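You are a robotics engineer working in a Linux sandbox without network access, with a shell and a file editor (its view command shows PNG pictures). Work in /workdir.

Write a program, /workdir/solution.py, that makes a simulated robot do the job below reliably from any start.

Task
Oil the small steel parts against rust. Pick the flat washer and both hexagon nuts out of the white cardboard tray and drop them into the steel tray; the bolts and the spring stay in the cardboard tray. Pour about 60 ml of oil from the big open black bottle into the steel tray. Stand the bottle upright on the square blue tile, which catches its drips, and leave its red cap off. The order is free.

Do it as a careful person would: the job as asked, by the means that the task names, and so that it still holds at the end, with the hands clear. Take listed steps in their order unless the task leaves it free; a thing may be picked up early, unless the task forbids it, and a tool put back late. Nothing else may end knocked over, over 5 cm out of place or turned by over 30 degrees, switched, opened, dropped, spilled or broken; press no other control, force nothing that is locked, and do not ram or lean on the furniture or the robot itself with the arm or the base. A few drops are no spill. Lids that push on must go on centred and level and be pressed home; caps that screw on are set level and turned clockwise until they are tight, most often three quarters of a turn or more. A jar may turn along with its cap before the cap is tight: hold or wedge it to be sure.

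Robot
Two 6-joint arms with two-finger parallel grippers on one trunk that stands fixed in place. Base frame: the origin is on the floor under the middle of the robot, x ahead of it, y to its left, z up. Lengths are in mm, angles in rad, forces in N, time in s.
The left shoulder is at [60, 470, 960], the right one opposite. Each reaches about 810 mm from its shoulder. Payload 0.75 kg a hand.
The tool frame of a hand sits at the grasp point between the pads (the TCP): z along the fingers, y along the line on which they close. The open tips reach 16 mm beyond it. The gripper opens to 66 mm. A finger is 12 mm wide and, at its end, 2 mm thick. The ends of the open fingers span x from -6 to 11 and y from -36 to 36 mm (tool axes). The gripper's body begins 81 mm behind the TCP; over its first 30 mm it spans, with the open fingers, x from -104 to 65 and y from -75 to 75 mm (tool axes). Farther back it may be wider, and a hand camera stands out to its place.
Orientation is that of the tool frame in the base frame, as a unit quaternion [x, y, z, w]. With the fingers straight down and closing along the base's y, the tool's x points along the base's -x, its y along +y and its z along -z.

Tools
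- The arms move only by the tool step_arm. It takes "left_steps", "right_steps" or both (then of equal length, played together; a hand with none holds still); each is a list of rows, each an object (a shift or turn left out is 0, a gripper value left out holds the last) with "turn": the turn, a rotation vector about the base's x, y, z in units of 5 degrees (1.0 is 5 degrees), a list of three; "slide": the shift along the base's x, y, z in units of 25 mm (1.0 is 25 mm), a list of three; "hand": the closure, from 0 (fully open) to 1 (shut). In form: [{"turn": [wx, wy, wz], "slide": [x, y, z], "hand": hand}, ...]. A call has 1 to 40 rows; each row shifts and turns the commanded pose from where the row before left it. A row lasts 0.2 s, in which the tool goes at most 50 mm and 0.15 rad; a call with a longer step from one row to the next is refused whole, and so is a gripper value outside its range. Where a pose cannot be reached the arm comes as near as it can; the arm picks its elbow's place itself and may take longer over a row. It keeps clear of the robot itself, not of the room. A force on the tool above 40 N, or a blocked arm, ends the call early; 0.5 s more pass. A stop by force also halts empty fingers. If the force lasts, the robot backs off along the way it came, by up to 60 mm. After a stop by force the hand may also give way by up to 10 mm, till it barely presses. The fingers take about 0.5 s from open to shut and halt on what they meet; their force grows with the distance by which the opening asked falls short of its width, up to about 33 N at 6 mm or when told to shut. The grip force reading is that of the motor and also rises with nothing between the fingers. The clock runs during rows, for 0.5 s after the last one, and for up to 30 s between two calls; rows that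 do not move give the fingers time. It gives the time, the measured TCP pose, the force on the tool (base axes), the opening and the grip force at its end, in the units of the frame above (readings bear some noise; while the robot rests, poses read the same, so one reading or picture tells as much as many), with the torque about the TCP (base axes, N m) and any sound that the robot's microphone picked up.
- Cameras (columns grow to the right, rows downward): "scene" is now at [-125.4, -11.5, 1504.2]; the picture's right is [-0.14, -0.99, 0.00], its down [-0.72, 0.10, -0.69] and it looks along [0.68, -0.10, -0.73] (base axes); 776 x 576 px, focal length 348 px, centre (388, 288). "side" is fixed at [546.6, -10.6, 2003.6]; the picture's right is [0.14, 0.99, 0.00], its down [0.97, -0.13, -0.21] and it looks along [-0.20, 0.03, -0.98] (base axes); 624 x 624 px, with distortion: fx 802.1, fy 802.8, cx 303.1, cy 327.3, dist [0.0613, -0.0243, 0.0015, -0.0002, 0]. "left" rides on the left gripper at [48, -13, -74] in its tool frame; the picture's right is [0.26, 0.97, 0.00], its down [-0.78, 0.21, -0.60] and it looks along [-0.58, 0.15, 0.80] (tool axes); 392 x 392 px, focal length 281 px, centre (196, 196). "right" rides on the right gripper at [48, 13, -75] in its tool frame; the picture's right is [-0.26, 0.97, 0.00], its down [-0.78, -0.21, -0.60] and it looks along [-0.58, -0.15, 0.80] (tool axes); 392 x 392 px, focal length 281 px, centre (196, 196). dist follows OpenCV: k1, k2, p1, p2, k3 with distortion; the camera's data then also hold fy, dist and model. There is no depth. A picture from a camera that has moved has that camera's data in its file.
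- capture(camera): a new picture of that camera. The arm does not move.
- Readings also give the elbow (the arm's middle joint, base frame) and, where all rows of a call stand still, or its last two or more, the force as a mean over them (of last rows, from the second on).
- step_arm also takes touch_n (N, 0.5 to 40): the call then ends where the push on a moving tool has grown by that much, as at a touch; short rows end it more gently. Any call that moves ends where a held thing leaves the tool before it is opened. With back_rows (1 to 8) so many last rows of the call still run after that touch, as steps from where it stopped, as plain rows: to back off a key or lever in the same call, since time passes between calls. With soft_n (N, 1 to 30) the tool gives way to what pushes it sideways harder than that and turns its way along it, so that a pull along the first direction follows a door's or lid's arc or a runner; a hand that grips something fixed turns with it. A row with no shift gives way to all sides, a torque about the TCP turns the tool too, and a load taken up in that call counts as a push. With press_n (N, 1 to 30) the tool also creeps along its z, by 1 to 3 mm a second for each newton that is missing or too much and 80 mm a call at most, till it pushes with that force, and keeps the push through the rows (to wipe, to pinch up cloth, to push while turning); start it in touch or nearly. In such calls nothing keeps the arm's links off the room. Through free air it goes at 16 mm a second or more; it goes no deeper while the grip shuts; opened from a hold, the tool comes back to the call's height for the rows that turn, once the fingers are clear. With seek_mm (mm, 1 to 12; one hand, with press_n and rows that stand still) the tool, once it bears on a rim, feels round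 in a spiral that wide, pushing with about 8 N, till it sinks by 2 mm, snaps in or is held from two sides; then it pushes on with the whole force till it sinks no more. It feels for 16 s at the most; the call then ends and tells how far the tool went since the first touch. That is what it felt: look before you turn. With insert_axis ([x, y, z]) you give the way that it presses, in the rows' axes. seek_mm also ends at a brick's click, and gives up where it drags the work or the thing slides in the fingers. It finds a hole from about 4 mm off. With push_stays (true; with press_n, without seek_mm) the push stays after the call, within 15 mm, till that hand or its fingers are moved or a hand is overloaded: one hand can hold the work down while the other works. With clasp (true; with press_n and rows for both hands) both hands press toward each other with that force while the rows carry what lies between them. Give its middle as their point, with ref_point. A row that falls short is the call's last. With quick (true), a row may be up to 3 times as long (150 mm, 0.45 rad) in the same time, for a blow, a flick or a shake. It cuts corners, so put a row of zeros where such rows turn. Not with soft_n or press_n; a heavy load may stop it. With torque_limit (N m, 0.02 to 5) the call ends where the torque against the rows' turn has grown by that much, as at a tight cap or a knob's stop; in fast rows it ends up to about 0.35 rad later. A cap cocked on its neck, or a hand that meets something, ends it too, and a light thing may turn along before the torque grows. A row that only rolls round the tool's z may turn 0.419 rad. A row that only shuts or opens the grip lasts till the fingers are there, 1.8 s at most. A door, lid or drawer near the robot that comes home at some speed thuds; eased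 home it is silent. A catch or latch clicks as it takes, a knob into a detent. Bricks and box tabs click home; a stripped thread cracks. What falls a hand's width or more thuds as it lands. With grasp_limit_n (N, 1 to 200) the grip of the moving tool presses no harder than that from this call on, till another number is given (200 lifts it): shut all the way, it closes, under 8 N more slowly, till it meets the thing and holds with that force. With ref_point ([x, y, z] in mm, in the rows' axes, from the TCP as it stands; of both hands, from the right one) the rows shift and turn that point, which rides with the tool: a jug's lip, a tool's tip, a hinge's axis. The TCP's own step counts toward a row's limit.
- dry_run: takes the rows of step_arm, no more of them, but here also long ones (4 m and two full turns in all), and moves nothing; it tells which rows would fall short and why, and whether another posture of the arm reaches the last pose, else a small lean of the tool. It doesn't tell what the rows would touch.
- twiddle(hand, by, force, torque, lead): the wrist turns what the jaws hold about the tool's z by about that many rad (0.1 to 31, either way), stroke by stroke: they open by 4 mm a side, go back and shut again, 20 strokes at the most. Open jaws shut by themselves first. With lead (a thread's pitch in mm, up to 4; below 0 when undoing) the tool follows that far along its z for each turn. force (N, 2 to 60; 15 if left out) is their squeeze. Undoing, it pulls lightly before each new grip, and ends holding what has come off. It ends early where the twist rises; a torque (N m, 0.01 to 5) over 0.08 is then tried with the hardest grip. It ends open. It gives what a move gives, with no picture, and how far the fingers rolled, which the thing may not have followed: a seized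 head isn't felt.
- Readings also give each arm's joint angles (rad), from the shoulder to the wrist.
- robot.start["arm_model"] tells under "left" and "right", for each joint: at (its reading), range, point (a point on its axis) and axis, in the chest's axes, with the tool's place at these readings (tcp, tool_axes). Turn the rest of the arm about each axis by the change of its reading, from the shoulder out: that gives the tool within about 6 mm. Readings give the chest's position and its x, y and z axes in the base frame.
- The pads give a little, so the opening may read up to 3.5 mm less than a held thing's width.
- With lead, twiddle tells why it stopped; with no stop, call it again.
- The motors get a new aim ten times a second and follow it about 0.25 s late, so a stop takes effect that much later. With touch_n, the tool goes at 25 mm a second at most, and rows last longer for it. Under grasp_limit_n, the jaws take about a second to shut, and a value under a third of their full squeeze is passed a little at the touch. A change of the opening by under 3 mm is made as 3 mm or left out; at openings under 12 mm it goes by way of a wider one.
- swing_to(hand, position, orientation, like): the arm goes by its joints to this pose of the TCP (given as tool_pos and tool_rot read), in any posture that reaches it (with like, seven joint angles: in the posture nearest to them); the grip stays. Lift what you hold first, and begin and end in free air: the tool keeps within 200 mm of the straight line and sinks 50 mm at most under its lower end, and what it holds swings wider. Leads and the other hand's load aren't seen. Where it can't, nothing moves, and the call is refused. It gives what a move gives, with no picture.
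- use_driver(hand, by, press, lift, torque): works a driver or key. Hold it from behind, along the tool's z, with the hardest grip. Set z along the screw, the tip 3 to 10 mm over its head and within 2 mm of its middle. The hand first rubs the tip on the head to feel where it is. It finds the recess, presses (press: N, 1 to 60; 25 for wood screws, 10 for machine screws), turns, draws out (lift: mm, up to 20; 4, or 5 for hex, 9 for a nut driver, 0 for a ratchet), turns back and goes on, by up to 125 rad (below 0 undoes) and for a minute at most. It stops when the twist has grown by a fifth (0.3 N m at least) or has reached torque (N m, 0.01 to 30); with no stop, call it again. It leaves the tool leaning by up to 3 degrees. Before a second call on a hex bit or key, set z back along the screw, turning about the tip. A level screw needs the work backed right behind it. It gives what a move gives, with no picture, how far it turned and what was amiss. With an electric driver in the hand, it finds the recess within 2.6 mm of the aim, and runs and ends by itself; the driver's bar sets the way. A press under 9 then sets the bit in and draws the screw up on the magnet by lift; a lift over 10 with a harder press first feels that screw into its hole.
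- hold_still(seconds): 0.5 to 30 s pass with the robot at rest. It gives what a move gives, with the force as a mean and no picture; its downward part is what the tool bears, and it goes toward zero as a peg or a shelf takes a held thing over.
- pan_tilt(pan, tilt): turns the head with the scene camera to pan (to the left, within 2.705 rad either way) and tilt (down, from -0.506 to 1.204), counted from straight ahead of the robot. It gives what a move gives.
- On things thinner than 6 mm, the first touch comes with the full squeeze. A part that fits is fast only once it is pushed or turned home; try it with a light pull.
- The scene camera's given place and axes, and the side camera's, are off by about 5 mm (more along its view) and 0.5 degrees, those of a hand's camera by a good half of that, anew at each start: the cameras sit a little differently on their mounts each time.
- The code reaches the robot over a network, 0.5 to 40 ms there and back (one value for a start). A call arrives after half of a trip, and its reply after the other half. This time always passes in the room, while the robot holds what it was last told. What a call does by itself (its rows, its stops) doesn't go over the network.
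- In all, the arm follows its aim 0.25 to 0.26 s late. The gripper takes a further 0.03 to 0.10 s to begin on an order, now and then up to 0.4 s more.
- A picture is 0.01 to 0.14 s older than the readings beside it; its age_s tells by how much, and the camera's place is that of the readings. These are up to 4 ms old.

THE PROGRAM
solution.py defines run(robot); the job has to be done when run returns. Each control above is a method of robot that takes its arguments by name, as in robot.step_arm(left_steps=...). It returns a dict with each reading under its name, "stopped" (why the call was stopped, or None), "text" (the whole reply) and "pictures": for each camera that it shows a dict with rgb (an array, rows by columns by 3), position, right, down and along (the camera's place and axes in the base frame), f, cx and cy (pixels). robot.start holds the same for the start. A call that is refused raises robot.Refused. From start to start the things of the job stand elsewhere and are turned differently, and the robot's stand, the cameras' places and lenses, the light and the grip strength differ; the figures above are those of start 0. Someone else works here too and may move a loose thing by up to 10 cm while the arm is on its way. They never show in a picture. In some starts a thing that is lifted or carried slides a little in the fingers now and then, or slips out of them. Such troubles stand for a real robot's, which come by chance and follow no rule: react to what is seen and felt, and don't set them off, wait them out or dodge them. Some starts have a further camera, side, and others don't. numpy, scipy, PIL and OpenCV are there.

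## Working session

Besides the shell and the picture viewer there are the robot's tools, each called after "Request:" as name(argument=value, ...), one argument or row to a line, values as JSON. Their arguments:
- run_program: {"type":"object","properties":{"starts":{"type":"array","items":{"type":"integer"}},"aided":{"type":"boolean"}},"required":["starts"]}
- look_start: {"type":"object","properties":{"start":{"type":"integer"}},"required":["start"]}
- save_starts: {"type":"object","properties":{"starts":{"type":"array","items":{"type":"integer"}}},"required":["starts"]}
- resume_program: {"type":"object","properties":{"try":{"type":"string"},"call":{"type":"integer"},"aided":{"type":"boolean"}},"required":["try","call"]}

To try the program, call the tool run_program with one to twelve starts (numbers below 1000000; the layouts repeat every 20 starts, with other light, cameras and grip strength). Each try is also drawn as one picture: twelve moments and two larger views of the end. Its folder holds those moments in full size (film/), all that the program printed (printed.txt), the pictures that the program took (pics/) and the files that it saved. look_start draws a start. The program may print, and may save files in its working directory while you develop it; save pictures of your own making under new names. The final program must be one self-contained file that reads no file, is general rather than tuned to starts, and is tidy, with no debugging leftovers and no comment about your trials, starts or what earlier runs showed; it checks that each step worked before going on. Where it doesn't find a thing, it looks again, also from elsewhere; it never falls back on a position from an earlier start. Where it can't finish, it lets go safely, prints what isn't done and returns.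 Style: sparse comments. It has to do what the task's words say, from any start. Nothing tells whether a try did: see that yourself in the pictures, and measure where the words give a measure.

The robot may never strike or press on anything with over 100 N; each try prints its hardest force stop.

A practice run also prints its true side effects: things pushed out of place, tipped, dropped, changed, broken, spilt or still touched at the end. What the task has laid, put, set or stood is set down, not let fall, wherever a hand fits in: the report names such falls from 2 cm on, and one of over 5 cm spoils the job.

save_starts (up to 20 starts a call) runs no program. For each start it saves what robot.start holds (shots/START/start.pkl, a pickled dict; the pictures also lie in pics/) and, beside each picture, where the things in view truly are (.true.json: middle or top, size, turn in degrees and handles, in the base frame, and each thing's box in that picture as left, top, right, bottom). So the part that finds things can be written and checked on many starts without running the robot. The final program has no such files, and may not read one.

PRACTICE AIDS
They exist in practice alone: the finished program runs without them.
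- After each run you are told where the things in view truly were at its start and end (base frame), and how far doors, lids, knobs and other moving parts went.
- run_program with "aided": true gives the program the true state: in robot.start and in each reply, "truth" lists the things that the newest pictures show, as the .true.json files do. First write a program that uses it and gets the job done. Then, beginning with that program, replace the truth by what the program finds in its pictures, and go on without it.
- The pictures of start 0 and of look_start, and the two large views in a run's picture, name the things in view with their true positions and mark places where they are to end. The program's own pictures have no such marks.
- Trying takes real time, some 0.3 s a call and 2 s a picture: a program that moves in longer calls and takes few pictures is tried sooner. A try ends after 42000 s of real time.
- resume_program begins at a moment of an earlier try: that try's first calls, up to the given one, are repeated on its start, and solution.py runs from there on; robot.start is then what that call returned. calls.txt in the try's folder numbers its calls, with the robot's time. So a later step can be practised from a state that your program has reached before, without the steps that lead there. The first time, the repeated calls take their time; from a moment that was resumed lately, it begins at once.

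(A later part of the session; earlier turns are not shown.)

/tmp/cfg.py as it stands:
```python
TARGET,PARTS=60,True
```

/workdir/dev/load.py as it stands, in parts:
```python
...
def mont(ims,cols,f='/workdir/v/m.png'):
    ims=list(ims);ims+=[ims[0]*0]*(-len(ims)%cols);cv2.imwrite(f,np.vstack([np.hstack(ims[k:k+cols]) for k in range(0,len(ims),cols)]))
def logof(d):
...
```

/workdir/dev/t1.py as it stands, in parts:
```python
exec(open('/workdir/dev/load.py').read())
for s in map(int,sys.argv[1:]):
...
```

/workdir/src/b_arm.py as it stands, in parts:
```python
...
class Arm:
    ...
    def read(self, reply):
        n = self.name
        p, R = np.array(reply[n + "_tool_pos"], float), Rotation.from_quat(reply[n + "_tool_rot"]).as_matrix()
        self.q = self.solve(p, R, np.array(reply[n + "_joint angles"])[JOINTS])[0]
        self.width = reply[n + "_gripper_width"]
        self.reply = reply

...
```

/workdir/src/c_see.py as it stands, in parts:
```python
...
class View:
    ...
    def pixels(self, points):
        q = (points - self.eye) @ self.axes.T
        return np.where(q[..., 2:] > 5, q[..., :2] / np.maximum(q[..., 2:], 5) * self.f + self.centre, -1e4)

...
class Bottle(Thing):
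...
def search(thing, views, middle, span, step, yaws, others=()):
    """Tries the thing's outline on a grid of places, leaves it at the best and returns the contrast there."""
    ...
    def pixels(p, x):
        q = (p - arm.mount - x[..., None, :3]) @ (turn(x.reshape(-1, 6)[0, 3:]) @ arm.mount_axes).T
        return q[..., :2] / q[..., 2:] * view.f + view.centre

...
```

Request:
run_program(
  starts=[9,12,1,4],
  aided=true,
)

```text
start 9: the program ran to its end; ended at 532 s after 408 calls; force stops 0; side effects: spilled 120 ml or g; something was spilt; picture: runs/020_start9/film.png
truly, at the start (base frame, mm): M10 washer middle [320.0, 179.0, 915.0], turned -83.0 degrees; steel parts tray middle [490.0, 130.0, 973.0], turned 180.0 degrees; M10 nut middle [297.0, 101.0, 918.0], turned -85.0 degrees; M10 nut middle [313.0, 209.0, 918.0], turned -86.0 degrees; motor oil bottle middle [503.0, -65.0, 1021.0], turned 168.0 degrees; wall tile middle [317.0, -157.0, 914.0], turned -170.0 degrees; front catch of the bit case middle [373.0, 379.0, 1166.0], turned to -0.0 degrees (shut 0.0, open 80.0); bit case lid middle [458.0, 354.0, 1033.0], turned to -0.0 degrees (shut 0.0, open 88.0); M8 x 40 bolt middle [287.0, 193.0, 921.0], turned -80.0 degrees; M8 x 40 bolt middle [295.0, 139.0, 921.0], turned -80.0 degrees; 30 mm spring middle [319.0, 143.0, 921.0], turned -88.0 degrees; M8 x 30 bolt middle [453.0, 179.0, 962.0], turned 177.0 degrees; cardboard parts tray middle [330.0, 130.0, 930.0], turned -84.0 degrees; rear catch of the bit case middle [539.0, 388.0, 1166.0], turned to -0.0 degrees (shut 0.0, open 80.0); lid middle [400.0, 310.0, 921.0], turned -180.0 degrees; planter trough middle [548.0, -420.0, 985.0], turned -90.0 degrees
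truly, at the end (base frame, mm): M10 washer middle [437.0, 113.0, 955.0], turned -82.0 degrees; steel parts tray middle [487.0, 130.0, 972.0], turned 180.0 degrees; M10 nut middle [405.0, 99.0, 958.0], turned -88.0 degrees; M10 nut middle [412.0, 137.0, 958.0], turned -82.0 degrees; motor oil bottle middle [318.0, -155.0, 1029.0], turned -145.0 degrees; wall tile middle [317.0, -157.0, 914.0], turned -170.0 degrees; front catch of the bit case middle [373.0, 379.0, 1166.0], turned to -0.0 degrees (shut 0.0, open 80.0); bit case lid middle [458.0, 354.0, 1033.0], turned to -0.0 degrees (shut 0.0, open 88.0); M8 x 30 bolt middle [451.0, 179.0, 961.0], turned 177.0 degrees; 42 mm ball bearing middle [494.0, 163.0, 960.0], turned 177.0 degrees; rear catch of the bit case middle [539.0, 388.0, 1166.0], turned to -0.0 degrees (shut 0.0, open 80.0); lid middle [400.0, 310.0, 921.0], turned -180.0 degrees; bit case middle [454.0, 420.0, 1052.0], turned -87.0 degrees; cardboard parts tray middle [332.0, 128.0, 930.0], turned -83.0 degrees; 30 mm spring middle [323.0, 134.0, 921.0], turned -93.0 degrees; M8 x 40 bolt middle [288.0, 190.0, 921.0], turned -79.0 degrees
truly, parts that move: front catch of the bit case turns from 0 (shut) to 80 (open) degrees: -0 at the start, -0 to -0 on the way, -0 at the end; bit case lid turns from 0 (shut) to 88 (open) degrees: -0 at the start, -0 to -0 on the way, -0 at the end; rear catch of the bit case turns from 0 (shut) to 80 (open) degrees: -0 at the start, -0 to -0 on the way, -0 at the end; far bench drawer slides from 0 (shut) to 416 (open) mm: 0 at the start, 0 to 0 on the way, 0 at the end; stickered bench drawer slides from 0 (shut) to 416 (open) mm: 0 at the start, 0 to 0 on the way, 0 at the end
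TROUBLE the steel tray holds about 77 ml

start 12: the program ran to its end; ended at 550 s after 415 calls; force stops 0; side effects: spilled 125 ml or g; something was spilt; picture: runs/020_start12/film.png
truly, at the start (base frame, mm): M10 washer middle [320.0, 129.0, 915.0], turned -83.0 degrees; steel parts tray middle [490.0, 80.0, 973.0], turned 180.0 degrees; M10 nut middle [297.0, 51.0, 918.0], turned -85.0 degrees; M10 nut middle [313.0, 159.0, 918.0], turned -86.0 degrees; motor oil bottle middle [600.0, -166.0, 1021.0], turned -33.0 degrees; wall tile middle [315.0, -234.0, 914.0], turned 85.0 degrees; front catch of the bit case middle [367.0, 338.0, 1166.0], turned to -0.0 degrees (shut 0.0, open 80.0); M8 x 40 bolt middle [287.0, 143.0, 921.0], turned -80.0 degrees; M8 x 40 bolt middle [295.0, 89.0, 921.0], turned -80.0 degrees; 30 mm spring middle [319.0, 93.0, 921.0], turned -88.0 degrees; cardboard parts tray middle [330.0, 80.0, 930.0], turned -84.0 degrees; bit case lid middle [450.0, 309.0, 1033.0], turned to -0.0 degrees (shut 0.0, open 88.0); planter trough middle [548.0, -470.0, 985.0], turned -90.0 degrees; M6 x 20 bolt middle [299.0, 20.0, 920.0], turned -81.0 degrees; M8 x 30 bolt middle [453.0, 129.0, 962.0], turned 177.0 degrees; lid middle [400.0, 260.0, 921.0], turned -180.0 degrees
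truly, at the end (base frame, mm): M10 washer middle [438.0, 64.0, 955.0], turned -80.0 degrees; steel parts tray middle [487.0, 80.0, 972.0], turned 180.0 degrees; M10 nut middle [406.0, 48.0, 958.0], turned -66.0 degrees; M10 nut middle [409.0, 82.0, 958.0], turned -83.0 degrees; motor oil bottle middle [313.0, -231.0, 1029.0], turned 28.0 degrees; wall tile middle [315.0, -234.0, 914.0], turned 85.0 degrees; front catch of the bit case middle [367.0, 338.0, 1166.0], turned to -0.0 degrees (shut 0.0, open 80.0); bit case lid middle [450.0, 309.0, 1033.0], turned to -0.0 degrees (shut 0.0, open 88.0); M8 x 30 bolt middle [451.0, 129.0, 961.0], turned 177.0 degrees; 42 mm ball bearing middle [494.0, 113.0, 960.0], turned 177.0 degrees; rear catch of the bit case middle [533.0, 338.0, 1166.0], turned to -0.0 degrees (shut 0.0, open 80.0); lid middle [400.0, 260.0, 921.0], turned -180.0 degrees; bit case middle [450.0, 374.0, 1052.0], turned -90.0 degrees; 30 mm spring middle [323.0, 84.0, 921.0], turned -95.0 degrees; cardboard parts tray middle [332.0, 77.0, 930.0], turned -84.0 degrees; M8 x 40 bolt middle [289.0, 139.0, 921.0], turned -79.0 degrees
truly, parts that move: front catch of the bit case turns from 0 (shut) to 80 (open) degrees: -0 at the start, -0 to -0 on the way, -0 at the end; bit case lid turns from 0 (shut) to 88 (open) degrees: -0 at the start, -0 to -0 on the way, -0 at the end; rear catch of the bit case turns from 0 (shut) to 80 (open) degrees: -0 at the start, -0 to -0 on the way, -0 at the end; far bench drawer slides from 0 (shut) to 416 (open) mm: 0 at the start, 0 to 0 on the way, 0 at the end; stickered bench drawer slides from 0 (shut) to 416 (open) mm: 0 at the start, 0 to 0 on the way, 0 at the end
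TROUBLE the steel tray holds about 78 ml

start 1: the program ran to its end; ended at 540 s after 404 calls; force stops 0; side effects: spilled 141 ml or g; something was spilt; picture: runs/020_start1/film.png
truly, at the start (base frame, mm): M10 washer middle [320.0, 129.0, 915.0], turned -83.0 degrees; steel parts tray middle [490.0, 80.0, 973.0], turned 180.0 degrees; M10 nut middle [297.0, 51.0, 918.0], turned -85.0 degrees; M10 nut middle [313.0, 159.0, 918.0], turned -86.0 degrees; motor oil bottle middle [500.0, -184.0, 1021.0], turned 161.0 degrees; wall tile middle [332.0, -167.0, 914.0], turned 168.0 degrees; front catch of the bit case middle [367.0, 338.0, 1166.0], turned to -0.0 degrees (shut 0.0, open 80.0); bit case middle [450.0, 374.0, 1052.0], turned -90.0 degrees; oil filter middle [350.0, 590.0, 945.0], turned -180.0 degrees; bit case lid middle [450.0, 309.0, 1033.0], turned to -0.0 degrees (shut 0.0, open 88.0); rear catch of the bit case middle [533.0, 338.0, 1166.0], turned to -0.0 degrees (shut 0.0, open 80.0); planter trough middle [548.0, -470.0, 985.0], turned -90.0 degrees; threadlock bottle middle [350.0, 700.0, 945.0], turned -180.0 degrees; lid middle [400.0, 260.0, 921.0], turned -180.0 degrees; brake pad middle [470.0, 647.0, 915.0], turned -180.0 degrees; M8 x 40 bolt middle [287.0, 143.0, 921.0], turned -80.0 degrees
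truly, at the end (base frame, mm): M10 washer middle [438.0, 64.0, 955.0], turned -83.0 degrees; steel parts tray middle [487.0, 80.0, 972.0], turned 180.0 degrees; M10 nut middle [405.0, 49.0, 958.0], turned -89.0 degrees; M10 nut middle [411.0, 87.0, 958.0], turned -85.0 degrees; motor oil bottle middle [331.0, -165.0, 1029.0], turned -147.0 degrees; wall tile middle [332.0, -167.0, 914.0], turned 168.0 degrees; front catch of the bit case middle [367.0, 338.0, 1166.0], turned to -0.0 degrees (shut 0.0, open 80.0); bit case lid middle [450.0, 309.0, 1033.0], turned to -0.0 degrees (shut 0.0, open 88.0); M8 x 30 bolt middle [451.0, 130.0, 961.0], turned 177.0 degrees; 42 mm ball bearing middle [494.0, 113.0, 960.0], turned 177.0 degrees; rear catch of the bit case middle [533.0, 338.0, 1166.0], turned to -0.0 degrees (shut 0.0, open 80.0); lid middle [400.0, 260.0, 921.0], turned -180.0 degrees; bit case middle [450.0, 374.0, 1052.0], turned -90.0 degrees; 30 mm spring middle [324.0, 85.0, 921.0], turned -91.0 degrees; cardboard parts tray middle [331.0, 78.0, 930.0], turned -84.0 degrees; M8 x 40 bolt middle [287.0, 142.0, 921.0], turned -80.0 degrees
truly, parts that move: front catch of the bit case turns from 0 (shut) to 80 (open) degrees: -0 at the start, -0 to -0 on the way, -0 at the end; bit case lid turns from 0 (shut) to 88 (open) degrees: -0 at the start, -0 to -0 on the way, -0 at the end; rear catch of the bit case turns from 0 (shut) to 80 (open) degrees: -0 at the start, -0 to -0 on the way, -0 at the end; far bench drawer slides from 0 (shut) to 416 (open) mm: 0 at the start, 0 to 0 on the way, 0 at the end; stickered bench drawer slides from 0 (shut) to 416 (open) mm: 0 at the start, 0 to 0 on the way, 0 at the end
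TROUBLE the steel tray holds about 78 ml

start 4: the program ran to its end; ended at 292 s after 177 calls; force stops 0; side effects: oil bottle tipped; spilled 91 ml or g; something was spilt; picture: runs/020_start4/film.png
truly, at the start (base frame, mm): M10 washer middle [320.0, 179.0, 915.0], turned -83.0 degrees; steel parts tray middle [490.0, 130.0, 973.0], turned 180.0 degrees; M10 nut middle [297.0, 101.0, 918.0], turned -85.0 degrees; M10 nut middle [313.0, 209.0, 918.0], turned -86.0 degrees; motor oil bottle middle [537.0, -149.0, 1021.0], turned -31.0 degrees; wall tile middle [327.0, -161.0, 914.0], turned 4.0 degrees; front catch of the bit case middle [367.0, 388.0, 1166.0], turned to -0.0 degrees (shut 0.0, open 80.0); M8 x 40 bolt middle [295.0, 139.0, 921.0], turned -80.0 degrees; 30 mm spring middle [319.0, 143.0, 921.0], turned -88.0 degrees; M8 x 40 bolt middle [287.0, 193.0, 921.0], turned -80.0 degrees; cardboard parts tray middle [330.0, 130.0, 930.0], turned -84.0 degrees; M6 x 20 bolt middle [299.0, 70.0, 920.0], turned -81.0 degrees; planter trough middle [548.0, -420.0, 985.0], turned -90.0 degrees; M8 x 30 bolt middle [453.0, 179.0, 962.0], turned 177.0 degrees; bit case lid middle [450.0, 359.0, 1033.0], turned to -0.0 degrees (shut 0.0, open 88.0); 42 mm ball bearing middle [497.0, 163.0, 961.0], turned 177.0 degrees
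truly, at the end (base frame, mm): M10 washer middle [440.0, 115.0, 955.0], turned -78.0 degrees; steel parts tray middle [488.0, 130.0, 973.0], turned 180.0 degrees; M10 nut middle [406.0, 96.0, 958.0], turned -89.0 degrees; M10 nut middle [412.0, 137.0, 958.0], turned -84.0 degrees; motor oil bottle middle [254.0, -75.0, 943.0], turned -109.0 degrees; wall tile middle [286.0, -174.0, 914.0], turned 22.0 degrees; front catch of the bit case middle [367.0, 388.0, 1166.0], turned to -0.0 degrees (shut 0.0, open 80.0); bit case lid middle [450.0, 359.0, 1033.0], turned to -0.0 degrees (shut 0.0, open 88.0); M8 x 30 bolt middle [452.0, 179.0, 961.0], turned 177.0 degrees; 42 mm ball bearing middle [495.0, 163.0, 960.0], turned 177.0 degrees; rear catch of the bit case middle [533.0, 388.0, 1166.0], turned to -0.0 degrees (shut 0.0, open 80.0); lid middle [400.0, 310.0, 921.0], turned -180.0 degrees; bit case middle [450.0, 424.0, 1052.0], turned -90.0 degrees; cardboard parts tray middle [331.0, 127.0, 930.0], turned -84.0 degrees; 30 mm spring middle [320.0, 133.0, 921.0], turned -86.0 degrees; M8 x 40 bolt middle [287.0, 190.0, 921.0], turned -79.0 degrees
truly, parts that move: front catch of the bit case turns from 0 (shut) to 80 (open) degrees: -0 at the start, -0 to -0 on the way, -0 at the end; bit case lid turns from 0 (shut) to 88 (open) degrees: -0 at the start, -0 to -0 on the way, -0 at the end; rear catch of the bit case turns from 0 (shut) to 80 (open) degrees: -0 at the start, -0 to -0 on the way, -0 at the end; far bench drawer slides from 0 (shut) to 416 (open) mm: 0 at the start, 0 to 0 on the way, 0 at the end; stickered bench drawer slides from 0 (shut) to 416 (open) mm: 0 at the start, 0 to 0 on the way, 0 at the end
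TROUBLE the oil bottle is not to be seen
```

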